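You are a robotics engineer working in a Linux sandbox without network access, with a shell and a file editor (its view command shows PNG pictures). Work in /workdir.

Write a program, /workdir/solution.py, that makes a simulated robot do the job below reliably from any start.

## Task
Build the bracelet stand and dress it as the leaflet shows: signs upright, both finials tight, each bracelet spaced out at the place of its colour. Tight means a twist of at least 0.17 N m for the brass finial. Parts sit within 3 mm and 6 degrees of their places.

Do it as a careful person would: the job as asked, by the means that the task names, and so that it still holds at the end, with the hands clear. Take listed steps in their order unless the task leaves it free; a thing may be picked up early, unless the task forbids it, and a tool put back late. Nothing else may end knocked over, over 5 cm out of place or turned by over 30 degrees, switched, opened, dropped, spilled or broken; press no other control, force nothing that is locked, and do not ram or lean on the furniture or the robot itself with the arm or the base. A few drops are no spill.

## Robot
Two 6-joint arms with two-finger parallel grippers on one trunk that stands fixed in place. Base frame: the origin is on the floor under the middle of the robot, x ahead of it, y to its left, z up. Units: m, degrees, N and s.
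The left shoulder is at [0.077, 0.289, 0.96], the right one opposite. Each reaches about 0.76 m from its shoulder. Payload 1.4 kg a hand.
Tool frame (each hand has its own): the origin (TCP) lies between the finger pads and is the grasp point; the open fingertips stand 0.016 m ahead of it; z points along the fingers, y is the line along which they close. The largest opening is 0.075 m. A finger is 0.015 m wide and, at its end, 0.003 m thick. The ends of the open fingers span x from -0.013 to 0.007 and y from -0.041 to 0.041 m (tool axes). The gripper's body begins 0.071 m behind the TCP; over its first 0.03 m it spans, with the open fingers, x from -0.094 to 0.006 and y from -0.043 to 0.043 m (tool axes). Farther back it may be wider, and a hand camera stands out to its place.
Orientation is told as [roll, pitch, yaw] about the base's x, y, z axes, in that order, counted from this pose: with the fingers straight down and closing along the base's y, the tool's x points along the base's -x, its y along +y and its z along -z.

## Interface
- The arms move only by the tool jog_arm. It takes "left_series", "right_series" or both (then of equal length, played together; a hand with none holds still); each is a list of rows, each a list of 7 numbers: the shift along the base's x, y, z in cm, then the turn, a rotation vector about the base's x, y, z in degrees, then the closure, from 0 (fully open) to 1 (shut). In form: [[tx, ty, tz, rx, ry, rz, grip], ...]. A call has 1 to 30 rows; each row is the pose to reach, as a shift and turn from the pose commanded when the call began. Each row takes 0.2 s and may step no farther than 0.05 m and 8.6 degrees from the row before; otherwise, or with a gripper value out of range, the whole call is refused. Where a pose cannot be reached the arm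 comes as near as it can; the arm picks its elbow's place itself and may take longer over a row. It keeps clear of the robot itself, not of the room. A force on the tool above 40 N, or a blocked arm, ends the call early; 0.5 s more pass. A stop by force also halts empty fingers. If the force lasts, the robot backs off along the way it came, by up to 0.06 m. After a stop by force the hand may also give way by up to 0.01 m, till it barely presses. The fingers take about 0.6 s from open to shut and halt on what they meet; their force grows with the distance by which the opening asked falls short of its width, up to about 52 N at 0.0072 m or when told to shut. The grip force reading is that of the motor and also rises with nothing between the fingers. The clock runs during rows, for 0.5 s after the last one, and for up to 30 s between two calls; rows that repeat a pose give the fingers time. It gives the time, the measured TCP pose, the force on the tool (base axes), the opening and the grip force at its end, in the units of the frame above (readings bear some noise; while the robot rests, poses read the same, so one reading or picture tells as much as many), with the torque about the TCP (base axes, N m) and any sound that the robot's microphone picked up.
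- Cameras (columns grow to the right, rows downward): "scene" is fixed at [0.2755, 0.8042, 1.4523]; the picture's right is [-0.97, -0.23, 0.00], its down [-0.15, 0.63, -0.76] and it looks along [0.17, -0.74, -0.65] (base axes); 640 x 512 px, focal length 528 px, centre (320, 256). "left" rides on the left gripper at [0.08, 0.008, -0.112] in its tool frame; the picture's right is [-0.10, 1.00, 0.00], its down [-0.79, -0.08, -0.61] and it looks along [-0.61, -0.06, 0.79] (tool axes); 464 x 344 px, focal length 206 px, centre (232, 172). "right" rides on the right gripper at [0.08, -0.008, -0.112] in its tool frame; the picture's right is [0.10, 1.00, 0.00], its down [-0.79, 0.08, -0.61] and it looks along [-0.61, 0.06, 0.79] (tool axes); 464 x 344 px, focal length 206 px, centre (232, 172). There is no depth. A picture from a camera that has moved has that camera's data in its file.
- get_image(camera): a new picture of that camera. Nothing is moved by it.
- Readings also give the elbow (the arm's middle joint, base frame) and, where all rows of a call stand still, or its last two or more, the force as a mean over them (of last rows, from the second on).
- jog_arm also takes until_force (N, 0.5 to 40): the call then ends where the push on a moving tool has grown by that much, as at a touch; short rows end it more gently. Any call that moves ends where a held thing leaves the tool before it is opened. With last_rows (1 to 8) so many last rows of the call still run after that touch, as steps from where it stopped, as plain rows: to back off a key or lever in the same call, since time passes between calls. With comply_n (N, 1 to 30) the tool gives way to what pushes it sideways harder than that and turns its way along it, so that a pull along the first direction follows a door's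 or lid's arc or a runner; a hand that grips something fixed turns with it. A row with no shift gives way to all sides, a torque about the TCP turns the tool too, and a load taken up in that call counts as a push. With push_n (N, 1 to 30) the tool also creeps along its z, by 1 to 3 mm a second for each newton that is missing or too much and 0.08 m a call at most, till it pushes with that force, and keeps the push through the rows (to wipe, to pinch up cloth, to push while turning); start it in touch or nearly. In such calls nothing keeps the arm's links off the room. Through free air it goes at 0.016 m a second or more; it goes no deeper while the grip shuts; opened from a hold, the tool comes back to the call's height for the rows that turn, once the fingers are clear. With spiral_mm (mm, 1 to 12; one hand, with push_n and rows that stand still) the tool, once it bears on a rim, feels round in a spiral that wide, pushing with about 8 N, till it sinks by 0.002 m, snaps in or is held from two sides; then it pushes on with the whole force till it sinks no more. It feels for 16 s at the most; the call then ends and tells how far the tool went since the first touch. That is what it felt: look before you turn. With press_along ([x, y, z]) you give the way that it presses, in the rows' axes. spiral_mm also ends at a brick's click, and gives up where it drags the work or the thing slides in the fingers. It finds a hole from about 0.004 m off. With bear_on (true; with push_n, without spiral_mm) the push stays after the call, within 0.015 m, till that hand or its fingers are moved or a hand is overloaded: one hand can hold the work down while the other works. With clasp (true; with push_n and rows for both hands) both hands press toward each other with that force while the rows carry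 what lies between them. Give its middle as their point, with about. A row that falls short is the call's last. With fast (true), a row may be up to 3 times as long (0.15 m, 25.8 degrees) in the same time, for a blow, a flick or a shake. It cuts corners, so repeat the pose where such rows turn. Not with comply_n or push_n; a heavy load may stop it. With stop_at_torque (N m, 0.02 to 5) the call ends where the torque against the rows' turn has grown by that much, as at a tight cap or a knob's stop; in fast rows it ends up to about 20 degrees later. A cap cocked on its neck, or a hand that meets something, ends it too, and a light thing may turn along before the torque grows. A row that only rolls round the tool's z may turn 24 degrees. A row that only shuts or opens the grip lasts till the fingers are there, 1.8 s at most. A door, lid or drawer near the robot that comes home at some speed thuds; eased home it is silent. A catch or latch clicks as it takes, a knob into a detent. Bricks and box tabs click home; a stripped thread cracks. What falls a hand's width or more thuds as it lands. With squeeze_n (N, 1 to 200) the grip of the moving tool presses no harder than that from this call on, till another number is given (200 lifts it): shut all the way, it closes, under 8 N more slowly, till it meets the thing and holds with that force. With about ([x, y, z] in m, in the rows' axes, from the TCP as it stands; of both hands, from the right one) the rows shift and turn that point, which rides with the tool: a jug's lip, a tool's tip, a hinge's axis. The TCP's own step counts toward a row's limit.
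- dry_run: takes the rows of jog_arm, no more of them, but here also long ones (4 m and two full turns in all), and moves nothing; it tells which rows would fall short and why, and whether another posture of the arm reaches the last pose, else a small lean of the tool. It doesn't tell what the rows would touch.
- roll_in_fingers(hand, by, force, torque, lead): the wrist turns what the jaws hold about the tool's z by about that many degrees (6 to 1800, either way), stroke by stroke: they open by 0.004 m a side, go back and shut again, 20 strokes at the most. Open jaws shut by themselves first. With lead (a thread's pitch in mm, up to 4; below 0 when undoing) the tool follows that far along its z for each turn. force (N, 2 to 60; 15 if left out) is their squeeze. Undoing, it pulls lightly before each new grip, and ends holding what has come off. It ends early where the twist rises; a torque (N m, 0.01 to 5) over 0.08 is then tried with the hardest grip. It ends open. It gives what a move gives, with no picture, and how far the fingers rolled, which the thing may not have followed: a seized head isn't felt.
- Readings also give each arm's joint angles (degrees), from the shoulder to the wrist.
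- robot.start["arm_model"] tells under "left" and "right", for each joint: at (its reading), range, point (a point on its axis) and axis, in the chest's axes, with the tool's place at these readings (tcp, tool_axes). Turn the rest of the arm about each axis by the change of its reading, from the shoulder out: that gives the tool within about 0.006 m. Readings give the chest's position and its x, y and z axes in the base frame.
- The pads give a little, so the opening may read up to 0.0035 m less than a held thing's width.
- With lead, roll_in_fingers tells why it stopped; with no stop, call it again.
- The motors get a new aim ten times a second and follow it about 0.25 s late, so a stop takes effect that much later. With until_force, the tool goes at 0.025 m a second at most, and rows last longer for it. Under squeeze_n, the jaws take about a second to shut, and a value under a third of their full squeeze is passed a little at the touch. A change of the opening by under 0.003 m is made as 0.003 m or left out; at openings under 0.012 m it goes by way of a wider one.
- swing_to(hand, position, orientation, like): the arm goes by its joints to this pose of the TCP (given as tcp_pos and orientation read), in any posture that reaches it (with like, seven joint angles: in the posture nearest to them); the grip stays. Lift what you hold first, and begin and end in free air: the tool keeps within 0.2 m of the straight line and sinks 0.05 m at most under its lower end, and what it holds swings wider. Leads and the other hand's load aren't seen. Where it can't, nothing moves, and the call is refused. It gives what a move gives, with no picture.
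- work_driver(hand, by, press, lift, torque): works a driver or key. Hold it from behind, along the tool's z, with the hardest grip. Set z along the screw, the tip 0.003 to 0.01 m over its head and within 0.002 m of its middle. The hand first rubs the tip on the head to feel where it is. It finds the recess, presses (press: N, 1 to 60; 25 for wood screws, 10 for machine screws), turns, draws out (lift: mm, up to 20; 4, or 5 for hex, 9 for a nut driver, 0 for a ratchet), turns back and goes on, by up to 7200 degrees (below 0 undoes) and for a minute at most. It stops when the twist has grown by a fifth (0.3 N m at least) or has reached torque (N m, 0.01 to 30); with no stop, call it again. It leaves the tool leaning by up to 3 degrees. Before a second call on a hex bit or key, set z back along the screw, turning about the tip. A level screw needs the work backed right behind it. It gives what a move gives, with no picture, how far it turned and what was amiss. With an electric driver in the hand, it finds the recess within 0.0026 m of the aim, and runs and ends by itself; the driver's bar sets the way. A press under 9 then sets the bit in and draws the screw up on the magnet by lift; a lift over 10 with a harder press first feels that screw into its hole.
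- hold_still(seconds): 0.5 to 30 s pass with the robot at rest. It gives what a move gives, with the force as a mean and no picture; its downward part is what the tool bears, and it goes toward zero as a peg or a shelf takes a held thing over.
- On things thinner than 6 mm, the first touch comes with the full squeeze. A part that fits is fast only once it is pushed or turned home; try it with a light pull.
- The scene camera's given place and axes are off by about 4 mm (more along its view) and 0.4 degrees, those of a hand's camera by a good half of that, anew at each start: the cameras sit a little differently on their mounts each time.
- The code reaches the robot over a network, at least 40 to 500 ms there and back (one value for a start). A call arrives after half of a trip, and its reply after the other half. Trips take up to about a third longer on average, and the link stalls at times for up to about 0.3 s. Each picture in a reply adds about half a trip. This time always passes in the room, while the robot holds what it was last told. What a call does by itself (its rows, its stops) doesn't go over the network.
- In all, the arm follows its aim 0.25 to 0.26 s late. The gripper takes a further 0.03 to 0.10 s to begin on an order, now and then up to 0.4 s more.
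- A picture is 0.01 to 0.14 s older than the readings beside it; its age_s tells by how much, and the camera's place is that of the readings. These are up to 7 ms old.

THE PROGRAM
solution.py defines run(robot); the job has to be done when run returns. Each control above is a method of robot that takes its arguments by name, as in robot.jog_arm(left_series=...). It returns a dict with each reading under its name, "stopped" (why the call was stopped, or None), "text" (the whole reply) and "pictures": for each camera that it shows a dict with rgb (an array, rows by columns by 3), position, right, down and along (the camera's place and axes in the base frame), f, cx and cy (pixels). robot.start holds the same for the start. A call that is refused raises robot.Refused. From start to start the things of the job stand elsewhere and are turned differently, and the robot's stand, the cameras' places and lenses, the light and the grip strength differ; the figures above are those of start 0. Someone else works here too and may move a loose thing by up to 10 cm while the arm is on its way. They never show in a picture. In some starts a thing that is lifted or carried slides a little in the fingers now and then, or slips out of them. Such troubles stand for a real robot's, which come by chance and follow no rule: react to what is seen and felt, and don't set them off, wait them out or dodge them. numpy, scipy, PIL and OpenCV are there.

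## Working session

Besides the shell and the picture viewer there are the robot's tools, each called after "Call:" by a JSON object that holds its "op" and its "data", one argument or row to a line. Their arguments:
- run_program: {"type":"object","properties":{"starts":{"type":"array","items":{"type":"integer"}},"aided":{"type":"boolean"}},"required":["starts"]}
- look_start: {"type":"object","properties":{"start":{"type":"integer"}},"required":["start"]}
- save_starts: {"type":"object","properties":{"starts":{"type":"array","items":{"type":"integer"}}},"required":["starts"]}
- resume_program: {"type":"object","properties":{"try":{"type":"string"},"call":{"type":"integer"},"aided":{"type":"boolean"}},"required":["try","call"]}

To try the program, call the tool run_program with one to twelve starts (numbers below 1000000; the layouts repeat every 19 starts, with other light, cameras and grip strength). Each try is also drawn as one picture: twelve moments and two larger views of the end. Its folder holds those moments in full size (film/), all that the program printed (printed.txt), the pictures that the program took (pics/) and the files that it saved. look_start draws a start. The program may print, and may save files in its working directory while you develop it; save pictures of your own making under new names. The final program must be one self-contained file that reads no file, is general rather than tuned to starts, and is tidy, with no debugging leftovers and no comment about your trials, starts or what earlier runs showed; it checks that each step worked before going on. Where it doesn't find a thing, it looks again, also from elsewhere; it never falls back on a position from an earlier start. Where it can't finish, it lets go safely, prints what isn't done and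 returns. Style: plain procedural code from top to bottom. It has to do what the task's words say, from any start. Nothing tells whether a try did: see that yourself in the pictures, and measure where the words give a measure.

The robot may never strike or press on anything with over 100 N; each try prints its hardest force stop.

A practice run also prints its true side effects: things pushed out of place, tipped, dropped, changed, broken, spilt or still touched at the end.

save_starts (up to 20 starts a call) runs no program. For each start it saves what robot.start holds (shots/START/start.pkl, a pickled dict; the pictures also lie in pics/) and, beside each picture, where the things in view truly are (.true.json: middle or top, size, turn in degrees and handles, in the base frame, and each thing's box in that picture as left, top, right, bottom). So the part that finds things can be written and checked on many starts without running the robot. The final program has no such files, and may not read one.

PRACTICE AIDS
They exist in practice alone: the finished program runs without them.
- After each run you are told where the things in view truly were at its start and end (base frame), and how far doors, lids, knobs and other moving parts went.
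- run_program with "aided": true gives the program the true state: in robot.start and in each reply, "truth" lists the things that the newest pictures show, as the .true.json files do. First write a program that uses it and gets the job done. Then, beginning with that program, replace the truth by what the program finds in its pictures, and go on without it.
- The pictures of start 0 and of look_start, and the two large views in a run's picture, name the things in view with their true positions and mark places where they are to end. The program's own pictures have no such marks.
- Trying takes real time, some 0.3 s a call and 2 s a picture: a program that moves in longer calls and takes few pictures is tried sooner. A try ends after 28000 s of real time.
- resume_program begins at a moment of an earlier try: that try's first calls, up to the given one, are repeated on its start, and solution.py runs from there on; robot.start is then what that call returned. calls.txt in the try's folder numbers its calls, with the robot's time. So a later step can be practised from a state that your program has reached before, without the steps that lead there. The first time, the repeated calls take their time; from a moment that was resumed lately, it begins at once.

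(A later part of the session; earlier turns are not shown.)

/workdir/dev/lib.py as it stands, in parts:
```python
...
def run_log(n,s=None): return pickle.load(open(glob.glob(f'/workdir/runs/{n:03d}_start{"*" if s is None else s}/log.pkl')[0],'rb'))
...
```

```bash
cd /workdir/dev; cat src/p8_plan.py src/p9_carry.py src/pa_base.py
```

```text
# ---------------------------------------------------------------- choosing grasps

PAD = np.array([[-0.002, 0, 0.007]])
UP = np.array([0.0, 0.0, 1.0])
TILTS = range(-30, 51, 10)


def pinches(frame, x, low, tilts, width, cost=0.0):
    """Grasps from above in a frame of the thing, with the pads at x and the fingertips down to that height (mm)."""
    grasps = []
    for tilt in tilts:
        tool = downward(0, tilt)
        place = [x / 1000 - put(tool, PAD)[0, 0], 0, low / 1000 - put(tool, FINGER_POINTS[:24, :3])[:, 2].min()]
        grasps.append((frame @ moved(tool, place), width / 1000, cost + 0.3 * (tilt / 50) ** 2))
    return grasps


def turns(axis, step):
    return pose(rot(np.arange(0, 360, step)[:, None] * AXES[axis]))


SIGN_GRASPS = pinches(spin(), 0, 11, TILTS, 54) + pinches(spin(z=180), 0, 11, TILTS, 54)
# For each kind: the grasps (tool pose on the thing, width, cost) by which it is fitted, those by which it is only shifted,
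# the turns that leave it alike, and the squeeze (N).
HANDLING = {
    **{sign: (SIGN_GRASPS, [], turns(2, 360), 200) for sign in SLOT_Y},
    **{post: (pinches(spin(), 0, SHAFT[post] - 18, TILTS, 20), [], turns(2, 90), 200) for post in SHAFT},
    "collar": (pinches(spin(), 0, -3.3, TILTS, 40) + pinches(spin(), -12, -3.3, (45, 50), 40), [], turns(2, 90), 200),
    "bar": (pinches(spin(), 0, -6, TILTS, 46),
            [grasp for roll in (-40, -20, 0, 20, 40) for x in (-70, -34, 34, 70)
             for grasp in pinches(spin(x=roll), x, -10, (0, 25, 45), 44, abs(x) / 30)], turns(2, 180), 200),
    "finial": (pinches(spin(), 0, -9, TILTS, 24), [], turns(2, 15), 200),
    "bracelet": (pinches(spin(), 0, -8, TILTS, 65) + pinches(spin(y=90), 0, -8.3, (-35, -30, 0, 20, 35, 45, 50), 65),
                 [grasp for yaw in (90, -90) for grasp in pinches(shift(z=0.0305) @ spin(z=yaw), 0, -7, (-20, 0, 20), 19.5, 1)],
                 np.vstack([turns(0, 15), spin(z=180) @ turns(0, 15)]), 20),
}
HOLDERS = ["rack", "holder", "tray 1", "tray 2"]
LIFT = 0.04 * UP


def grasps_of(name):
    return sum(HANDLING[THINGS[name]["kind"]][:2], [])


def line(poses, step, count):
    """For each pose, poses along a straight way that begins there."""
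    return moved(poses[..., None, :, :], np.linspace(0, 1, count)[:, None] * np.asarray(step)[..., None, :])


def stations(name, P, out=LIFT, spare=0.02, close=HOLDERS, only=None):
    """The ways in which a thing can be held at a pose and moved free by the shift out, and in which the hand can come
    or go with the fingers open by the spare width. Gives for each usable (hand, grasp) its cost, the thing's pose
    and the empty hand's shift."""
    thing, alike, best = THINGS[name], HANDLING[THINGS[name]["kind"]][2], {}
    close, count = [name, "table", *close], int(np.linalg.norm(out) / 0.02) + 2
    THINGS[name] = {**thing, "pose": P, "state": "loose"}
    for hand, g in [(hand, g) for hand in SIDE for g in range(len(grasps_of(name)))] if only is None else only:
        hold, width, price = grasps_of(name)[g]
        poses, opening = P @ alike, min(width + spare, FULL_OPEN)
        poses = poses[np.isfinite(strain(joints_for(hand, poses @ hold))) & ((poses @ hold)[:, 2, 2] < -0.2)]
        if len(poses):
            poses = poses[arm_room(hand, joints_for(hand, poses @ hold), opening, (), close) > 0.003]
        if not len(poses):
            continue
        T = poses @ hold
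        backs = 0.07 * np.stack([-T[:, :3, 2], unit(UP - T[:, :3, 2]), np.broadcast_to(UP, (len(T), 3))], 1)
        carried, empty = joints_for(hand, line(T, out, count)), joints_for(hand, line(T[:, None], backs, 5))
        costs = strain(carried).max(-1)[:, None] + 0.3 * strain(empty).max(-1) + price
        k, b = np.unravel_index(np.argsort(costs, None)[:min(12, np.isfinite(costs).sum())], costs.shape)
        room = np.minimum(arm_room(hand, carried[k], width, [name], close).min(-1), arm_room(hand, empty[k, b], opening, (), close).min(-1))
        totals = costs[k, b] + np.maximum(0.02 - room, 0) * 60
        if (room > 0.003).any():
            pick = np.argmin(np.where(room > 0.003, totals, np.inf))
            best[hand, g] = (totals[pick], poses[k[pick]], backs[k[pick], b[pick]])
    THINGS[name] = thing
    return best


def cheapest(first, second):
    """The (hand, grasp) that serves best at two stations, and its cost."""
    return min([(key, first[key][0] + second[key][0]) for key in first if key in second], key=lambda entry: entry[1], default=(None, np.inf))


def free_spots(name, keep_clear):
    """Poses on the table with much room round a thing, within easy reach and off the plan rows that the base will pass."""
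    kind, spots = THINGS[name]["kind"], []
    x, y = np.meshgrid(np.arange(TABLE[0, 0] + 0.03, 0.6, 0.025), np.arange(-0.6, 0.61, 0.025))
    places = np.c_[x.ravel(), y.ravel(), np.full(x.size, TABLE_Z)]
    reach = np.hypot(places[:, 0] - shoulder("left")[0], np.abs(places[:, 1]) - shoulder("left")[1])
    for rest in ["upright", "lying"][:1 + (kind == "bracelet")]:
        for yaw in np.arange(0, RESTS[kind][rest][1], 22.5):
            poses = moved(spin(z=yaw) @ RESTS[kind][rest][0], places)
            points = put(poses, SHAPES[kind]["edges"][:40, :3])
            room = np.minimum(room_round(points, 0.0, [name, "table"]), sweep_room(keep_clear, points.reshape(-1, 3)).reshape(len(poses), -1).min(1))
            costs = 100 * (0.04 - room) + 12 * np.abs(reach - 0.36) + 2 * np.linalg.norm(places - THINGS[name]["pose"][:3, 3], axis=1)
            usable = (room > 0.012) & on_table(points, 0.02).all(1) & (reach > 0.22)
            spots += zip(costs[usable], [rest] * usable.sum(), poses[usable])
    return [spot[1:] for spot in sorted(spots, key=lambda spot: spot[0])]


def plan_parking(name, picks, wanted, keep_clear):
    """A spot where a thing can be put with one of the grasps that pick it up, and be taken with one of the wanted ones.
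    Gives the (hand, grasp), the station at that spot and the way it then lies, or None."""
    plans, tried = [], []
    for rest, P in free_spots(name, keep_clear):
        if len(plans) < 4 and len(tried) < 150 and not any(gap(P, other)[0] < 0.06 and gap(P, other)[1] < 10 for other in tried):
            tried.append(P)
            if (takes := stations(name, P, only=wanted)) and (puts := stations(name, P, only=picks)):
                key, cost = cheapest(picks, puts)
                plans.append((cost + cheapest(takes, wanted)[1], key, puts[key], rest))
    return min(plans, key=lambda plan: plan[0])[1:] if plans else None


# ---------------------------------------------------------------- the stand as the leaflet shows it

SOCKET_DEPTH, SLOT_DEPTH, SAG = 22, 22, 7.3
POSTS = list(SOCKET_X)
# Bracelets in the leaflet's order: the post whose bar they hang on, and how far to the left of it (mm).
BRACELETS = {"yellow": ("short post", -45), "teal": ("short post", 45), "purple": ("short post", -90), "orange": ("short post", 90),
             "white": ("tall post", -45), "red": ("tall post", 45), "blue": ("tall post", -90), "green": ("tall post", 90)}


def places():
    """The parts' places in the leaflet's order: the kind or name that goes there, its pose on the base,
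    and the shift (in the base's axes) that takes it off."""
    top = {post: SHAFT[post] - SOCKET_DEPTH for post in POSTS}
    rows = [(sign, [SLOT_X, SLOT_Y[sign], 27 - SLOT_DEPTH], 0, [0, 0, SLOT_DEPTH + 12]) for sign in ("black sign", "red sign", "cream sign")]
    rows += [(post, [SOCKET_X[post], 0, -SOCKET_DEPTH], 0, [0, 0, SOCKET_DEPTH + 12]) for post in POSTS[::-1]]
    rows += [("collar", [SOCKET_X[post], 0, 4.5], 0, [0, 0, top[post] + TENON + STUD + 10]) for post in POSTS[::-1]]
    rows += [("bar", [SOCKET_X[post], 0, top[post] + 23], 90, [0, 0, TENON + STUD + 10]) for post in POSTS]
    rows += [("finial", [SOCKET_X[post], 0, top[post] + TENON + 11], 0, [0, 0, STUD + 10]) for post in POSTS]
    rows += [(colour + " bracelet", [SOCKET_X[post], y, top[post] + 23], 90, [0, np.sign(y) * 150 - y, 0]) for colour, (post, y) in BRACELETS.items()]
    return [(part, moved(spin(z=yaw), np.array(place) / 1000), np.array(out) / 1000) for part, place, yaw, out in rows]


# ---------------------------------------------------------------- picking up and carrying

def glance(robot, hand, *without):
    """A view from where the hand is, in which what it holds covers its part."""
    picture, arm = snap(robot, hand), ARMS[hand]
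    load = [(THINGS[arm["held"]]["kind"], tool_of(hand) @ arm["hold"])] if arm["held"] and arm["held"] not in without else []
    return view_of(picture, eye_of(picture), covers(*without) + load)


def see_hold(hand, picture):
    """Fit how the held thing sits in the fingers. Gives the fit's merit."""
    arm = ARMS[hand]
    view = view_of(picture, camera_on(hand))
    kind = THINGS[arm["held"]]["kind"]
    seen, merit = track(kind, arm["hold"], [view], [2, 0.3, 2, 0.4, 3, 1], pose(p=PAD[0]))
    print("  hold", ((seen - arm["hold"])[:3, 3] * 1000).round(1), turn_of(seen @ inv(arm["hold"])).round(1), round(merit, 2), round(closeness(kind, arm["hold"], [view]), 2))
    return merit


def take(robot, name, key, station):
    """Pick a thing up with one of its grasps."""
    (hand, g), (_, P, back) = key, station
    thing, arm, (G, width, _) = THINGS[name], ARMS[hand], grasps_of(name)[g]
    squeeze, out = HANDLING[thing["kind"]][3], LIFT
    make_way(robot, hand)
    grip(robot, hand, min(width + 0.02, FULL_OPEN))
    travel(robot, hand, joints_for(hand, moved(P @ G, back)))
    for part in (0.4, 0.0):
        seen, merit = track(thing["kind"], P, [glance(robot, hand, name)], [2.5, 2.5, 0.7, 0.3, 0.3, 3])
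        print("  seen", np.r_[(seen - P)[:3, 3] * 1000, turn_of(seen @ inv(P))], round(merit, 2))
        P = seen
        glide(robot, hand, moved(P @ G, part * back))
    print("  at", err(hand, P @ G))
    grip(robot, hand, 0.0, squeeze)
    print("  width", arm["width"], width)
    hold = inv(tool_of(hand)) @ P
    arm["held"], arm["hold"], thing["state"] = name, pose(inv(G)[:3, :3], np.where([1, 0, 1], hold[:3, 3], inv(G)[:3, 3])), "held"
    glide(robot, hand, moved(tool_of(hand), out))
    see_hold(hand, snap(robot, hand))


def let_go(robot, hand, P, back, spare, state):
    """Open the fingers on a thing that is at this pose, and draw them back."""
    arm = ARMS[hand]
    relax(robot, hand)
    THINGS[arm["held"]].update(pose=P, state=state)
    arm["held"] = None
    grip(robot, hand, arm["width"] + spare)
    glide(robot, hand, moved(tool_of(hand), back))


def park(robot, name, wanted, keep_clear):
    """Put a thing elsewhere on the table, so that one of the wanted grasps can take it."""
    picks = stations(name, THINGS[name]["pose"])
    if not (plan := plan_parking(name, picks, wanted, keep_clear)):
        raise RuntimeError("no spot to put the " + name)
    key, (_, P, back), rest = plan
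    hand = key[0]
    print("park", name, key, rest, P[:2, 3].round(3))
    take(robot, name, key, picks[key])
    travel(robot, hand, joints_for(hand, moved(P, LIFT) @ inv(ARMS[hand]["hold"])))
    sink(robot, hand, P, 2)
    THINGS[name]["rest"] = rest
    let_go(robot, hand, P, back, 0.02, "loose")


# ---------------------------------------------------------------- fitting parts together

# How a kind goes in: the corner that leads (mm), the tilt toward it along x and y, how far aside of its mate it comes down (mm),
# and the force (N) with which it then slides up to it. The last two are negative where the held part has the hole.
ENTRIES = {"sign": ((2, 27, -27), (14, 8), 2, 1.3), "post": ((10, 10, 0), (8, 8), 3.5, 1.0),
           "collar": ((11, 11, -4.5), (7, 7), -2.5, -1.3), "bar": ((7.5, 7.5, -23), (8, 8), -2.5, -2.0)}
DOWNWARD = np.array([0.0, 0, -1, 0, 0, 0])
WAYS = np.array([[1, 1, 0], [1, -1, 0], [-1, 1, 0], [-1, -1, 0]])


def held_pose(hand):
    return tool_of(hand) @ ARMS[hand]["hold"]


def carry(robot, hand, P, pace=0.012):
    glide(robot, hand, P @ inv(ARMS[hand]["hold"]), pace)


def press(robot, hand, poses, wrenches, point=(0, 0, 0)):
    """Lead the held thing through poses while a point of it bears with these forces and torques."""
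    postures = joints_for(hand, poses @ inv(ARMS[hand]["hold"]))
    if not np.isfinite(postures).all():
        raise RuntimeError(f"out of the {hand} arm's reach")
    follow(robot, hand, postures, np.array([bearing(hand, q, wrench, put(P, [point])[0]) for q, wrench, P in zip(postures, wrenches, poses)]))


def relax(robot, hand):
    """Stop pressing."""
    q = ARMS[hand]["q"]
    play(robot, hand, np.linspace(ARMS[hand]["aim"], q + lead(hand, q, 0), 4)[1:])


def stages(*keys):
    """Values, one a row, that go evenly from each key (rows, values...) to the next."""
    keys = np.array(keys, float)
    return np.stack([np.interp(np.arange(1, keys[:, 0].sum() + 1), np.cumsum(keys[:, 0]), column) for column in keys[:, 1:].T], -1)


def entry_poses(entry, mouth, way, rows):
    """Poses of a part about the mouth of its place, for rows of: share of the way aside, height (mm), share of the tilt."""
    corner, (along, across), aside, _ = entry
    rows, corner = np.array(rows, float), (way + UP) * corner / 1000
    tilts = pose(rot(rows[:, 2:3] * [-way[1] * across, way[0] * along, 0]))
    return mouth @ pose(p=corner + (rows[:, 1:2] * UP - rows[:, :1] * aside * way) / 1000) @ tilts @ pose(p=-corner)


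def best_way(hand, entry, mouth, mates):
    """The corner toward which the held part can be tilted with the most room."""
    costs = []
    for way in WAYS:
        poses = entry_poses(entry, mouth, way, [(1, 6, 1), (0, -4, 1), (0, -5, 0.5)])
        q = joints_for(hand, poses @ inv(ARMS[hand]["hold"]))
        room = min(arm_room(hand, q, ARMS[hand]["width"]).min(), thing_room(THINGS[ARMS[hand]["held"]]["kind"], poses, mates).min())
        costs.append(strain(q).max() + 100 * max(0.015 - room, 0))
    return WAYS[np.argmin(costs)]


def catch(robot, hand, entry, mouth, way):
    """Dip one corner into its mate, slide up to it and straighten. Gives how deep (m) the part then is."""
    corner = (way + UP) * entry[0] / 1000
    carry(robot, hand, entry_poses(entry, mouth, way, [(1, 4, 1)])[0], 0.008)
    o = [(put(inv(mouth) @ held_pose(hand), [corner])[0] - corner) * 1000]
    rows = stages((0, 1, 4, 1, 0, 0), (4, 1, -3, 1, 0, 0), (2, 1, -3, 1, 0, 2.5), (4, -0.3, -3, 1, 1, 2.5), (2, -0.3, -4, 1, 1, 2.5),
                  (8, -0.3, -5, 0, 1, 2.5), (2, 0, -6, 0, 0.3, 2.5))
    for part in (rows[:6], rows[6:12], rows[12:]):
        forces = part[:, 3:4] * entry[3] * (mouth[:3, :3] @ way) - part[:, 4:5] * UP
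        press(robot, hand, entry_poses(entry, mouth, way, part[:, :3]), np.c_[forces, 0 * forces], corner)
        o.append((put(inv(mouth) @ held_pose(hand), [corner])[0] - corner) * 1000)
    print("  catch", way[:2], *[x.round(1) for x in o], turn_of(inv(mouth) @ held_pose(hand)).round(1))
    return -(inv(mouth) @ held_pose(hand))[2, 3]


def sink(robot, hand, P, force):
    """Lead the held part straight down to a pose and press it there. Gives how high (m) above that it stays."""
    start = held_pose(hand)
    parts = np.r_[eased(gap(start, P)[0], 0, 0.006), 1, 1]
    press(robot, hand, blend(start, P, parts), force * np.clip(3 * parts - 2, 0.3, 1)[:, None] * DOWNWARD)
    D = inv(P) @ held_pose(hand)
    print("  sunk", (D[:3, 3] * 1000).round(1), turn_of(D).round(1))
    return D[2, 3]


# ---------------------------------------------------------------- sliding the base to face the robot

BASE_HALF = np.array([0.104, 0.102])
# The base is held by the wall between a socket and its rear or front face.
BASE_GRASPS = [grasp for x, width in ((90.25, 27.5), (-72.25, 63.5)) for yaw in (90, -90)
               for grasp in pinches(shift(x=x / 1000) @ spin(z=yaw), 0, -7, (-30, -15, 0, 15, 30), width)]
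BASE_DRAG, BASE_GYRATION = 10.0, 0.078


def on_plan(rows):
    """Poses of the base for rows of x, y and yaw."""
    rows = np.asarray(rows, float)
    return pose(rot(rows[..., 2:] * UP), rows * [1, 1, 0] + (TABLE_Z + 0.028) * UP)


def plan_of(T):
    return np.r_[T[:2, 3], yaw_of(T)]


def slide_rows(corners, step):
    """Rows of x, y and yaw that pass through these corners, about a step apart."""
    legs = [np.linspace(a, b, int(np.linalg.norm((b - a) * [1, 1, 0.002]) / step) + 2)[1:] for a, b in zip(corners, corners[1:])]
    return np.vstack([corners[0], *legs])


def sweep_room(rows, points):
    """The least distance of each point from the base on its way."""
    over = np.abs(put(inv(on_plan(rows)), points)[..., :2]) - BASE_HALF
    return (np.linalg.norm(np.maximum(over, 0), axis=-1) + np.minimum(over.max(-1), 0)).min(0)


def plan_slide():
    """A way for the base to a place near the robot, facing it: a shift, a turn and a shift.
    Gives its rows and the parts that lie in that way."""
    start = plan_of(THINGS["base"]["pose"])
    names = [name for name in THINGS if name not in ("base", "trunk")]
    outlines = [put(THINGS[name]["pose"], SHAPES[THINGS[name]["kind"]]["edges"][:, :3]) for name in names]
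    outlines = [points[np.argsort(points[:, 2] > TABLE_Z + 0.05, kind="stable")[:80]] for points in outlines]
    firsts, points = np.cumsum([0] + [len(points) for points in outlines[:-1]]), np.vstack(outlines)
    kinds = np.array([THINGS[name]["kind"] for name in names])
    movable = np.isin(kinds, ["bar", "collar", "finial", "bracelet"])
    asked = np.minimum(np.minimum.reduceat(sweep_room([start], points), firsts) - 0.002, 0.012)
    lack = lambda rows: np.maximum(asked - np.minimum.reduceat(sweep_room(rows, points), firsts), 0)
    price = lambda rows: np.where(movable, lack(rows) > 0.004, lack(rows) * np.where(kinds == "tray", 150, 400)).sum() + 0.01 * len(rows)
    goals = [np.array([x, y, 0]) for x in np.arange(max(TABLE[0, 0] + 0.112, 0.35), 0.43, 0.01) for y in np.arange(-0.06, 0.061, 0.01)]
    goal = min(goals, key=lambda goal: price([goal]) + 40 * max(goal[0] - 0.37, 0) + 300 * goal[1] ** 2 + np.hypot(*(goal - start)[:2]))
    pivots = [start[:2]] + [goal[:2] + [x, y] for x in np.arange(0, 0.15, 0.015) for y in np.arange(-0.06, 0.08, 0.015)]
    ways = [[start, np.r_[pivot, start[2]], np.r_[pivot, 0], goal] for pivot in pivots] if abs(start[2]) > 15 else [[start, goal]]
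    rows = slide_rows(min(ways, key=lambda corners: price(slide_rows(corners, 0.025))), 0.005)
    print("slide", start, goal, {n: round(1000 * v) for n, v in zip(names, lack(rows)) if v > 0})
    return rows, [name for name, hit in zip(names, movable & (lack(rows) > 0.004)) if hit]


def best_stroke(rows):
    """The hand and grasp that take the base farthest along these rows, and for how many rows."""
    strokes = []
    for hand in SIDE:
        for grasp in BASE_GRASPS:
            tools = on_plan(rows) @ grasp[0]
            q, above = joints_for(hand, tools), joints_for(hand, moved(tools, LIFT))
            costs = np.maximum(strain(q), strain(above))
            count = np.argmin(np.r_[costs < 1.5, False])
            count = np.argmin(np.r_[arm_room(hand, q[:count], grasp[1] + 0.016, ["base"]) > 0.008, False])
            if count > 1:
                strokes.append((count - 15 * (costs[:count].mean() + grasp[2]), hand, grasp, count))
    if not strokes:
        raise RuntimeError("no hold on the base")
    return max(strokes, key=lambda stroke: stroke[0])[1:]


def drag_wrenches(rows):
    """The force and torque that keep the base sliding along these rows."""
    twists = unit(np.gradient(rows, axis=0) * [1, 1, np.radians(BASE_GYRATION)]) * BASE_DRAG
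    return twists @ np.array([[1, 0, 0, 0, 0, 0], [0, 1, 0, 0, 0, 0], [0, 0, 0, 0, 0, BASE_GYRATION]])


def see_base(robot, hand):
    """Fit the base anew from where the hand is."""
    T, merit = track("base", THINGS["base"]["pose"], [glance(robot, hand, "base")], [4, 4, 1, 0.3, 0.3, 2])
    print("  base", (plan_of(T) - plan_of(THINGS["base"]["pose"])) * [1000, 1000, 1], round(merit, 2))
    THINGS["base"]["pose"] = on_plan(plan_of(T))
    return T


def stroke_base(robot, rows):
    """Take the base by a wall and slide it along as many of these rows as one hand can."""
    hand, (G, width, _), count = best_stroke(rows)
    arm, base = ARMS[hand], THINGS["base"]
    make_way(robot, hand)
    grip(robot, hand, width + 0.016)
    travel(robot, hand, joints_for(hand, moved(base["pose"] @ G, LIFT)))
    B = see_base(robot, hand)
    glide(robot, hand, moved(B @ G, 0.012 * UP))
    glide(robot, hand, moved(B @ G, -0.002 * UP), 0.006)
    print("  at", err(hand, B @ G), hand, width, count, len(rows))
    grip(robot, hand, 0.0)
    print("  width", arm["width"])
    arm["held"], arm["hold"], base["state"] = "base", inv(tool_of(hand)) @ B, "held"
    path = rows[:count] + (plan_of(B) - rows[0]) * [1, 1, 0] * np.linspace(1, 0, count)[:, None]
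    level = B @ inv(on_plan(plan_of(B)))
    for part in np.array_split(np.arange(count), count // 12 + 1):
        press(robot, hand, level @ on_plan(path[part]), drag_wrenches(path)[part] + 2 * DOWNWARD)
        D = held_pose(hand)
        print("  lag", (plan_of(D) - path[part[-1]]) * [1000, 1000, 1], round((D - B)[2, 3] * 1000, 1), turn_of(spin(z=-yaw_of(D)) @ D)[:2], arm["width"])
    let_go(robot, hand, on_plan(plan_of(held_pose(hand))), LIFT, 0.014, "loose")
    see_base(robot, hand)


def face_base(robot):
    """Bring the base near and turn its front to the robot, after clearing its way."""
    for _ in range(8):
        rows, in_the_way = plan_slide()
        if len(rows) < 5:
            return
        for name in in_the_way:
            park(robot, name, {(hand, g): (0,) for hand in SIDE for g in range(len(HANDLING[THINGS[name]["kind"]][0]))}, rows[::4])
        stroke_base(robot, rows)
    raise RuntimeError("the base didn't slide into place")
```

```bash
cd /workdir/dev; cat hooks.py lib.py build.sh ex13.py ex14.py ex15.py sh1.py
```

```text
# ---- dev hooks
import pickle,time as _time,traceback
np.set_printoptions(precision=2,suppress=True,linewidth=200)
LOG={'shots':[],'calls':[],'marks':[]}; TRUTH={}
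def spy(robot):
    class Spy:
        Refused=robot.Refused; start=robot.start
        def get_image(self,camera):
            r=robot.get_image(camera=camera); p=dict(r['pictures'][camera]); p['cam']=camera
            if camera in ARMS:
                a=ARMS[camera]; p.update(w=a['width'],way=np.copy(a['way']),held=a.get('held'),hold=a.get('hold'),things={n:dict(t) for n,t in THINGS.items()},arm={k:a[k] for k in('errors','mount','cast') if k in a})
            p['truth']=r.get('truth'); p['call']=len(LOG['calls']); TRUTH['now']=r.get('truth'); LOG['shots'].append(p); LOG['calls'].append(('pic',camera)); return r
        def __getattr__(self,n):
            def f(**k):
                r=getattr(robot,n)(**k); LOG['calls'].append((n,{a:b for a,b in k.items() if 'series' not in a},{a:b for a,b in r.items() if a not in('pictures','truth')},k.get('left_series',k.get('right_series')),{h:np.copy(ARMS[h].get('aim')) for h in SIDE})); TRUTH['reply']=r; return r
            return f
    return Spy()
def dump():
    pickle.dump(LOG,open('log.pkl','wb'))
def begin(robot):
    for arm in ARMS.values(): arm.update(grip=0.0,held=None)
    note(robot.start)
    for hand in SIDE: swing(robot,hand,posture(hand,*SURVEY[0]))
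def err(hand,T):
    D=tool_of(hand); return np.r_[(D-T)[:3,3]*1000,turn_of(D@inv(T))]
import copy; cv2.setNumThreads(1)
def state():
    return copy.deepcopy({'things':THINGS,'table':TABLE,'arms':ARMS})
def mark(name):
    LOG['marks'].append((name,len(LOG['calls']),state()))
def restore(st,robot):
    THINGS.clear(); THINGS.update(st['things']); TABLE[:]=st['table']
    for h in SIDE: ARMS[h].clear(); ARMS[h].update(st['arms'][h])
    note(robot.start) if 'left_tcp_pos' in robot.start else None

def resume(robot,s=None,file=None):
    st=pickle.load(open(file,'rb')) if file else pickle.load(open('/workdir/dev/worlds.pkl','rb'))[s][2]
    restore(st,robot)
def wrench(hand):
    r=TRUTH['reply']; return np.r_[r[hand+'_wrist_force'],r[hand+'_torque']]
import sys,time; sys.path.insert(0,'/workdir/dev')
from util import *
for _f in sorted(glob.glob('/workdir/dev/src/p*.py')): exec(compile(open(_f).read(),_f,'exec'))
bare=view_of
def overlay(view,items,k=2,mask=False):
    pic=view['picture']; im=cv2.resize(np.clip(pic['smooth'],0,255).astype(np.uint8),None,fx=k,fy=k,interpolation=cv2.INTER_CUBIC)
    if mask: im[cv2.resize(pic['free'].astype(np.uint8),None,fx=k,fy=k,interpolation=cv2.INTER_NEAREST)==0,0]+=60
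    for kind,T in items:
        f=trace(view,kind,T,2)
        if f:
            for u in project(pic,put(inv(view['eye'])@T,f['points'])): cv2.circle(im,tuple(np.int32((u+.5)*k)),max(1,k//3),(0,255,0),-1)
    return im[::-1,::-1]
def true_things(s):
    out=[]
    for t in truth(s):
        n=t['name']; c=np.array(t['centre']); y=t['yaw']
        if 'base' in n: out.append(('base',pose(rot([0,0,y+90]),[c[0],c[1],.768])))
        elif 'post' in n: out.append((n.split()[0]+' post',pose(rot([0,0,y+90]),[c[0],c[1],.746])))
        elif 'collar' in n: out.append(('collar',pose(rot([0,0,y]),c)))
        elif 'velvet' in n: out.append(('bar',pose(rot([0,0,y]),c)))
        elif 'bracelet' in n: out.append(('bracelet',pose(rot([0,0,y])@rot([0,t['tilt'],0]),c)))
    S=sorted([t['centre'] for t in truth(s) if 'sign' in t['name']])
    if len(S)==3: out+=[(k+' sign',pose(p=c)) for k,c in zip(('red','cream','black'),S)]
    return out
def oldcam(h,p,q,way,tau,mount):
    T=forward(h,q+p[:6]+p[17:23]*way+p[23:29]*tau+p[29:35]*np.tanh(tau/.1)); sh=pose(p=shoulder(h))
    return sh@pose(rot([p[9],p[10],0]),p[6:9]/1000)@inv(sh)@T@pose(rot(p[11:14]),p[14:17]/1000)@mount
def true_views(s):
    CAL=pickle.load(open('/tmp/cal.pkl','rb')); OUT=pickle.load(open('/tmp/sight.pkl','rb')); L,M=survey_log(s); V=[]
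    for h in SIDE:
        o=OUT[s,h]; W=[]
        for x in o['S']:
            p=L[x['i']]; pic=develop(p,h,o['mount'],p['w'],p['way']); W.append(bare(pic,oldcam(h,CAL[s,h],x['q'],x['way'],x['tau'],o['mount'])))
        t=np.vstack([table_pixels(v['picture'],v['eye']) for v in W]); t=t[t[:,2]>np.percentile(t[:,2],45)]; cast=np.median(t,0)
        for v in W: balance(v['picture'],v['eye'],cast)
        V+=W
    return V
def more_things(s):
    T=true_things(s); d=dict(T)
    T.append(('holder',pose(p=np.r_[(d['short post'][:2,3]+d['tall post'][:2,3])/2,.753]))); T.append(('rack',pose(p=np.r_[d["cream sign"][:2,3],.752])))
    return T
def crop(v,items,at,size=.09,k=6):
    X=put(inv(v['eye']),[at])[0]; u=project(v['picture'],X); r=int(size*206/X[2]); 
    if not in_sight(v['picture'],X,u)[0]: return None
    im=overlay(v,items,k)[::-1,::-1]; return cv2.resize(cv2.getRectSubPix(np.ascontiguousarray(im),(2*r*k,2*r*k),tuple((u+.5)*k)),(460,460),interpolation=cv2.INTER_AREA)[::-1,::-1]
def load_survey(s):
    L,M=survey_log(s); P=[]
    for h in SIDE:
        fit_mount(h,[develop(p,h,CAMERA_MOUNT[h],p['w'],p['way']) for p in L if p['cam']==h and p['w']>.07])
        P+=[develop(p,h,ARMS[h]['mount'],p['w'],p['way']) for p in L if p['cam']==h]
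    return P
def cal_views(s):
    """views by the program's own calibration, and the pose that takes truth into that frame"""
    P=load_survey(s)
    if not os.path.exists(f'/tmp/c{s}.pkl'):
        B=calibrate(P); pickle.dump((B,{h:dict(ARMS[h]) for h in SIDE}),open(f'/tmp/c{s}.pkl','wb'))
    B,A=pickle.load(open(f'/tmp/c{s}.pkl','rb'))
    for h in SIDE: ARMS[h].update(A[h]); fit_cast(h,[p for p in P if p['hand']==h])
    return [view_of(p,eye_of(p),[('trunk',np.eye(4))]) for p in P],B,B@inv(dict(true_things(s))['base'])
def run_log(n,s=None): return pickle.load(open(glob.glob(f'/workdir/runs/{n:03d}_start{"*" if s is None else s}/log.pkl')[0],'rb'))
def shot_view(p,cov=()):
    h=p['cam']; ARMS[h].update(p['arm']); pic=develop(p,h,ARMS[h]['mount'],p['w'],p['way'])
    if 'cast' in ARMS[h]: balance(pic,eye_of(pic),ARMS[h]['cast'])
    return view_of(pic,eye_of(pic),cov)
def zoom(v,items,at,size=.05,px=300,gain=1):
    X=put(inv(v['eye']),[at])[0]; u=project(v['picture'],X); r=size*v['picture']['f']/X[2]; k=px/(2*r)
    M=np.array([[k,0,px/2-k*u[0]],[0,k,px/2-k*u[1]]]); im=np.clip(255*(cv2.warpAffine(v['picture']['smooth'],M,(px,px),flags=cv2.INTER_CUBIC).clip(0)*gain/255)**.8,0,255).astype(np.uint8)
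    for kind,T in items:
        f=trace(v,kind,T,2)
        if f:
            for w in project(v['picture'],put(inv(v['eye'])@T,f['points'])): cv2.circle(im,tuple(np.int32(np.round(M@[w[0],w[1],1]))),1,(0,255,0),-1)
    return im[::-1,::-1]
def load_run(n,s,count=None):
    L=run_log(n,s); P=[]
    for h in SIDE: ARMS[h].update([p for p in L['shots'] if p['cam']==h][-1]['arm'])
    for p in L['shots'][:count]:
        h=p['cam']; P.append(develop(p,h,ARMS[h]['mount'],p['w'],p['way'])); balance(P[-1],eye_of(P[-1]),ARMS[h]['cast'])
    return L,P
def report(s,things=None,least=0):
    things=things or THINGS; W=things['base']['pose']@inv(dict(true_things(s))['base']); o=''
    for n,t in things.items():
        c=[gap(t['pose'],W@T)[0]*1000 for k,T in more_things(s) if k==t['kind']]
        if n not in('trunk','base','unknown') and (not c or min(c)>least): o+='%s(%d,%d,%d)%s '%(n.replace('bracelet','b'),*t['pose'][:3,3]*1000,'e%.0f'%min(c) if c else '')
    print(s,o)
import copy
def world(s):
    st=copy.deepcopy(pickle.load(open('/workdir/dev/worlds.pkl','rb'))[s][2]); THINGS.clear(); THINGS.update(st['things']); TABLE[:]=st['table']
    for h in SIDE: ARMS[h].clear(); ARMS[h].update(st['arms'][h])
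COL={'teal':(0,150,150),'blue':(0,0,255),'purple':(150,0,200),'red':(255,0,0),'orange':(255,140,0),'yellow':(220,200,0),'green':(0,180,0),'white':(150,150,150)}
def draw(k=330,label=''):
    im=np.full((int(.8*k),int(1.4*k),3),255,np.uint8); f=lambda p:(int((.7-p[1])*k),int((.9-p[0])*k))
    cv2.rectangle(im,f(TABLE[0]),f(TABLE[1]),(200,200,200))
    for n,t in THINGS.items():
        for p in put(t['pose'],SHAPES[t['kind']]['edges'][:,:3]): cv2.circle(im,f(p),0,COL.get(n.split()[0],(0,0,0)),-1)
    cv2.putText(im,label,(3,14),0,.5,(0,0,0)); return im
#!/bin/bash
# usage: build.sh [dev main file] [state pickle]  -> solution.py
cd /workdir
if [ -n "$1" ]; then
  echo "import os,sys; PRE=('numpy' in sys.modules,os.environ.get('OPENBLAS_NUM_THREADS'),os.environ.get('OMP_NUM_THREADS')); os.environ['OPENBLAS_NUM_THREADS']=os.environ['OMP_NUM_THREADS']='1'" > solution.py
  cat dev/src/p*.py dev/hooks.py dev/$1 >> solution.py
else cat dev/src/p*.py > solution.py; fi
python -m py_compile solution.py && wc -l solution.py
def tr(robot,h,*keys):
    for t in robot.get_image(camera=h).get('truth') or []:
        if any(k in t['name'] for k in keys) and np.hypot(*(np.array(t['centre'])-THINGS['base']['pose'][:3,3])[:2])<.17: print('   T',t['name'],t['centre'],t['yaw'],t['tilt'])
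def flatten():
    for n,t in THINGS.items():
        if t['kind'] in('collar','finial') and t['state']=='loose': t['pose'][2,3]=TABLE_Z+RESTS[t['kind']]['upright'][0][2,3]
def fetch(robot,part,Q,out):
    B=THINGS['base']['pose']; out=B[:3,:3]@out
    fixed=[n for n,t in THINGS.items() if t['state']=='placed']+['base']; best=[]
    for name in [n for n in THINGS if (n==part or THINGS[n]['kind']==part) and THINGS[n]['state']=='loose']:
        A={h:stations(h,name,THINGS[name]['pose'],LIFT,.02,HOLDERS) for h in SIDE}
        Z={h:stations(h,name,B@Q,out,.007 if 'sign' in part else .016,fixed) for h in SIDE}
        best+=[(A[h][g][0]+Z[h][g][0],name,h,g,A[h][g],Z[h][g]) for h in SIDE for g in A[h] if g in Z[h] and (part!='bar' or g<9)]
    _,name,h,g,a,z=min(best,key=lambda b:b[0]); print(name,h,g)
    take(robot,h,name,g,*a[1:],LIFT)
    travel(robot,h,joints_for(h,moved(z[1],out)@inv(ARMS[h]['hold'])))
    return name,h,z[1],z[2],out
def anchor(robot,h,mate):
    v=glance(robot,h,mate); see_hold(h,v['picture']); t=THINGS[mate]; B=t['pose']
    if mate=='base': B2,share,n,_=refine('base',B,[v],[3,3,2,.5,.5,1],5)
    else: B2,share=track(t['kind'],B,[v],[1.5,1.5,1,1,1,1.5])
    top=np.array([[0,0,SHAFT.get(mate,0)/1000]])
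    print('  mate',((put(B2,top)-put(B,top))[0]*1000).round(1),turn_of(B2@inv(B)).round(1),round(share,2)); return B2@inv(B)
def leave(robot,h,name,P,back,spare):
    arm=ARMS[h]; relax(robot,h); THINGS[name].update(pose=P,state='placed'); arm['held']=None
    grip(robot,h,arm['width']+spare); glide(robot,h,moved(tool_of(h),back))
def run(robot):
    robot=spy(robot); resume(robot,14); flatten(); rng=np.random.default_rng(0)
    try:
      for i,(part,Q,out) in enumerate(places()[:9]):
        name,h,P,back,out=fetch(robot,part,Q,out); mark('hover %d'%i)
        fam=part.split()[-1]; post='short post' if Q[0,3]<0 else 'tall post'; mate='base' if fam in('sign','post') else post
        depth={'sign':22,'post':22,'collar':SHAFT[post]-22,'bar':46}[fam]/1000
        for k in range(4):
            P2=anchor(robot,h,mate)@P; mouth=P2@shift(z=depth)
            way=best_way(h,ENTRIES[fam],mouth,[mate])
            if fam=='collar': carry(robot,h,mouth@shift(z=.015),.008)
            if catch(robot,h,ENTRIES[fam],mouth,way)>.006: break
            relax(robot,h); carry(robot,h,moved(held_pose(h),.008*UP)); carry(robot,h,moved(P,out))
        else: break
        sink(robot,h,P2,5)
        leave(robot,h,name,P,back,.007 if fam=='sign' else .016); tr(robot,h,fam); mark('placed %d'%i)
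    except Exception: traceback.print_exc(limit=-2)
    dump()
def flatten():
    for n,t in THINGS.items():
        if t['kind'] in('collar','finial') and t['state']=='loose': t['pose'][2,3]=TABLE_Z+RESTS[t['kind']]['upright'][0][2,3]
def run(robot):
    robot=spy(robot); resume(robot,int(open('/tmp/layout').read())); flatten()
    try: face_base(robot); mark('faced')
    except Exception: traceback.print_exc(limit=-2)
    dump()
import re
def run(robot):
    resume(robot,1); rng=np.random.default_rng(0); R=[]; shown=0
    h='right'; make_way(robot,h); travel(robot,h,posture(h,.33,.25,.98,0,0,0)); T0=forward(h,ARMS[h]['aim'])
    while len(R)<500:
        T=moved(downward(rng.uniform(-180,180),rng.uniform(-40,50),rng.uniform(-25,25)*(rng.random()<.5)),[rng.uniform(.17,.3),rng.uniform(-.6,.1),rng.uniform(.748,.8)])
        way=unit(np.array([1,0,rng.uniform(0,1.5)])); P=moved(T,np.linspace(.14,0,29)[:,None]*way); q=inverse(h,P)
        if not np.isfinite(strain(q)).all(): continue
        series=np.c_[100*(P[:,:3,3]-T0[:3,3]),turn_of(P@inv(T0)),np.zeros(29)]
        t=robot.dry_run(right_series=series.tolist())['text']
        if shown<4: print(t[:500]); shown+=1
        R.append((q,t))
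    LOG['R']=R; dump()
from lib import *
L=run_log(int(sys.argv[1])); ims=[]
idx=eval(sys.argv[2]) if len(sys.argv)>2 else range(len(L['shots']))
size=float(sys.argv[3]) if len(sys.argv)>3 else .06
for i in idx:
    p=L['shots'][i]; v=shot_view(p); h=p['cam']; T=v['eye']@inv(camera_on(h))
    items=[(t['kind'],T@p['hold'] if t['state']=='held' else t['pose']) for n,t in p['things'].items() if n not in('trunk','leaflet') and (t['state']=='held' or gap(t['pose'],T)[0]<.2)]
    im=np.ascontiguousarray(zoom(v,items if len(sys.argv)<5 else [],put(T,[[0,0,.02]])[0],size,330)); cv2.putText(im,str(i),(3,14),0,.5,(255,0,0)); ims.append(im)
save(grid(ims,4),'/tmp/o.png')
```

View /workdir/start0/pics/000_scene.png

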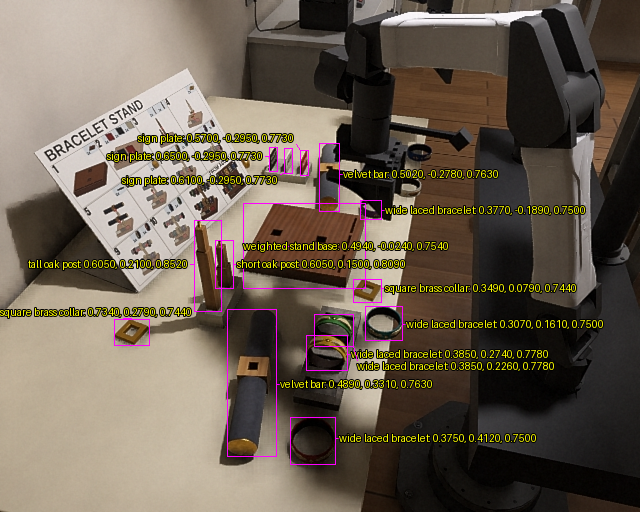

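```bash
cd /workdir; ls runs | tail -20; ls dev; ls runs/027_start1 runs/028_start1; cat runs/027_start1/printed.txt; head -c 1500 runs/028_start1/printed.txt
```

```text
017_start3
017_start5
017_start6
018_start1
018_start11
018_start14
018_start15
018_start16
018_start17
018_start18
019_start14
020_start14
021_start14
022_start14
023_start14
024_start14
025_start14
026_start14
027_start1
028_start1
an2.py
an3.py
an4.py
an5.py
an6.py
an7.py
build.sh
cal1.py
cal2.py
cal3.py
cal4.py
colours.py
dbg1.py
dbg2.py
dbg2b.py
dbg3.py
dbg4.py
dbg5.py
dbg6.py
dbg7.py
det1.py
det2.py
dims.py
dr1.py
ex1.py
ex10.py
ex11.py
ex12.py
ex13.py
ex14.py
ex15.py
ex2.py
ex4.py
ex5.py
ex6.py
ex7.py
ex8.py
ex9.py
exhead.py
exhead2.py
exhead3.py
fingers.py
fixw.py
fr.py
fr2.py
hooks.py
kin.py
lay.py
leaf.py
leaf2.py
leaf3.py
lib.py
look1.py
look2.py
mkworlds.py
pl1.py
pl2.py
pl3.py
pl4.py
pl5.py
rc.py
sh1.py
src
tr.py
util.py
v1.py
worlds.pkl
runs/027_start1:
calls.txt
film
film.png
log.pkl
pics
printed.txt
solution.py

runs/028_start1:
calls.txt
film
film.png
log.pkl
printed.txt
solution.py
slide [  0.47  -0.03 170.  ] [0.37 0.   0.  ] {'purple bracelet': 67, 'teal bracelet': 2}
park purple bracelet ('right', 9) upright [ 0.35 -0.5 ]
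  seen [-0.73  0.4  -0.26  0.01  0.01  0.  ] 0.57
  seen [-0.16 -0.07 -0.26  0.01  0.01  0.  ] 0.57
  at [ 0.95 -2.   72.   -0.04  0.02 -0.05]
  width 0.0 0.065
  hold [-0.   0.1  0. ] [-0.   0.  -0.1] -0.07 -0.07
Traceback (most recent call last):
Refused: row 1 steps farther than a row can; nothing moved
every row is in reach
every row is in reach
right hand would fall short: row 29 (row 29: the arm would meet the robot's body; short by 0.006 m and 0.0 degrees; no clear posture reaches the last pose from here; it does with the tool turned by [-4.0, 13.0, -5.0] degrees about the base axes)
right hand would fall short: row 14, 15, 16, 17, 18, 19, 20, 21, 22, 23, 24, 25, 26, 27, 28, 29 (row 14: the arm would meet the robot's body; short by 0.006 m and 0.0 degrees; no clear posture reaches the last pose from here; it does with the tool turned by [11.0, 28.0, 0.0] degrees about the base axes)
```

```bash
cd /workdir/dev; export OMP_NUM_THREADS=1 OPENBLAS_NUM_THREADS=1; cat dr1.py; python - <<'E'
from lib import *
L=run_log(27)
for c in L['calls']:
    if len(c)>2 and any('reach' in k for k in c[2]):
        print({k:v for k,v in c[2].items() if k!='text' and 'left' not in k}); print(c[2]['text'][:900]); break
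E
cat util.py | head -60
```

```text
from lib import *
import re,collections
R=run_log(28)['R']; h='right'; ARMS[h]['errors']=np.zeros((6,6))
S=SHAPES['trunk']['solids']; rows=[]
print(collections.Counter(re.sub(r'[-\d.]+','',t.split('(')[1].split(';')[0]) for q,t in R if '(' in t))
for q,t in R:
    m=re.search(r'row (\d+)',t); k=int(m.group(1))-1 if m else None
    if k==0: continue
    c,r=arm_balls(h,q[-1 if k is None else k],.075); d=distance_to(S,c)-r; i=d.argmin()
    rows.append((k is not None,i,d[i]*1000,*c[i]*1000,*(put(inv(forward(h,q[-1 if k is None else k])),[c[i]])[0]*1000)))
rows=np.array(rows); print(len(rows),rows[:,0].sum())
for i in np.unique(rows[:,1]):
    a=rows[(rows[:,1]==i)&(rows[:,0]==1)]; b=rows[(rows[:,1]==i)&(rows[:,0]==0)]
    if len(a): print(int(i),a[0,6:].round(),'stop n=%d'%len(a),np.percentile(a[:,2],[0,25,50,75,100]).round(),'free min',b[:,2].min(initial=99).round())
C=[]
for q,t in R:
    m=re.search(r'row (\d+)',t); k=int(m.group(1))-1 if m else None
    if k in(0,None): continue
    c,r=arm_balls(h,q[k],.075); d=distance_to(S,c)-r
    if d.argmin()==182 or d.min()>-.002:
        T=forward(h,q[k]); i=d.argmin(); g=np.array([distance_to(S,c[i:i+1]+1e-4*a)[0]-distance_to(S,c[i:i+1])[0] for a in AXES])/1e-4
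        C.append(np.r_[i,d.min()*1000,c[i]*1000,-g@T[:3,:3],q[k]])
C=np.array(C); np.set_printoptions(precision=2)
print(C[np.argsort(-C[:,1])][:14]); print(C[np.argsort(-C[:,1])][14::5])
q=inverse(h,pose(Rotation.from_euler('xyz',[1.9,33.2,123],degrees=True).as_matrix()@TOOL_FLIP,[.279,-.0514,.8289])); c,r=arm_balls(h,q,.075); d=distance_to(S,c)-r; print(d.argmin(),d.min(),c[d.argmin()],c[182],c[-7:])
{'stopped': None, 'time_s': 441.8, 'right_tcp_pos': [0.279, -0.0514, 0.8289], 'right_orientation': [1.9, 33.2, 123.0], 'right_wrist_force': [0.2, -1.4, 0.3], 'right_torque': [-0.03, 0.06, -0.02], 'right_width': 0.075, 'right_grasp_force': 0.0, 'right_joint angles': [66.8, 44.5, 0.0, 91.8, 65.4, 115.9, -50.6], 'right_elbow': [0.1412, -0.112, 1.1479], 'right hand out of reach, approached as far as the arm can': "row 1 (row 1: the arm would meet the robot's body; short by 0.01 m and 1.0 degrees)", "right joints allow a turn about the tool's z of": [170.0, 0.0], 'chest position': [0.0003, 0.0001, 0.96], 'chest axes': [[1.0, 0.0, 0.0], [0.0, 1.0, 0.0], [0.0, 0.0, 1.0]]}
time_s: 441.8
left_tcp_pos: [0.1698, 0.5195, 1.0502]
left_orientation: [0.2, -10.0, 55.0]
left_wrist_force: [-0.3, 0.3, -0.5]
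left_torque: [-0.01, 0.0, -0.03]
left_width: 0.0
left_grasp_force: 41.5
left_joint angles: [-62.8, -3.3, 0.0, 90.7, 82.6, 88.8, -7.7]
left_elbow: [0.0618, 0.304, 1.2239]
right_tcp_pos: [0.279, -0.0514, 0.8289]
right_orientation: [1.9, 33.2, 123.0]
right_wrist_force: [0.2, -1.4, 0.3]
right_torque: [-0.03, 0.06, -0.02]
right_width: 0.075
right_grasp_force: 0.0
right_joint angles: [66.8, 44.5, 0.0, 91.8, 65.4, 115.9, -50.6]
right_elbow: [0.1412, -0.112, 1.1479]
right hand out of reach, approached as far as the arm can: row 1 (row 1: the arm would meet the robot's body; short by 0.01 m and 1.0 degrees)
right joints allow a turn about the tool's z of: [170.0, 0.0]
chest position: [0.0003, 0.0001, 0.96]
chest axes: [[1.0, 0.0, 0.0], [0.0, 1.0, 0.0], [0.0, 0.0, 1.0]]
import json,pickle,numpy as np,cv2,os,glob
from scipy.spatial.transform import Rotation as Rot
np.set_printoptions(precision=4,suppress=True,linewidth=160)
def start(s): return pickle.load(open(f'/workdir/shots/{s}/start.pkl','rb'))
def truth(s):
    T={}
    for c in ['scene','left','right']:
        for t in json.load(open(f'/workdir/shots/{s}/pics/000_{c}.true.json'))['things']:
            T[(t['name'],tuple(t['centre']))]=t
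    return sorted(T.values(),key=lambda t:(t['name'],t['centre'][1]))
def ray(p,u,v):
    return np.array(p['along'])+np.array(p['right'])*(u-p['cx'])/p['f']+np.array(p['down'])*(v-p['cy'])/p['f']
def onz(p,u,v,z):
    d=ray(p,u,v); o=np.array(p['position']); return o+d*(z-o[2])/d[2]
def save(img,name,scale=1,interp=cv2.INTER_CUBIC):
    if scale!=1: img=cv2.resize(img,None,fx=scale,fy=scale,interpolation=interp)
    cv2.imwrite(name,img[...,::-1] if img.ndim==3 else img)
def grid(ims,n):
    ims=list(ims)
    while len(ims)%n: ims.append(np.zeros_like(ims[0]))
    return np.vstack([np.hstack(ims[i:i+n]) for i in range(0,len(ims),n)])
def survey_log(s):
    return pickle.load(open(glob.glob(f'/workdir/runs/01[02]_start{s}/log.pkl')[0],'rb'))
```

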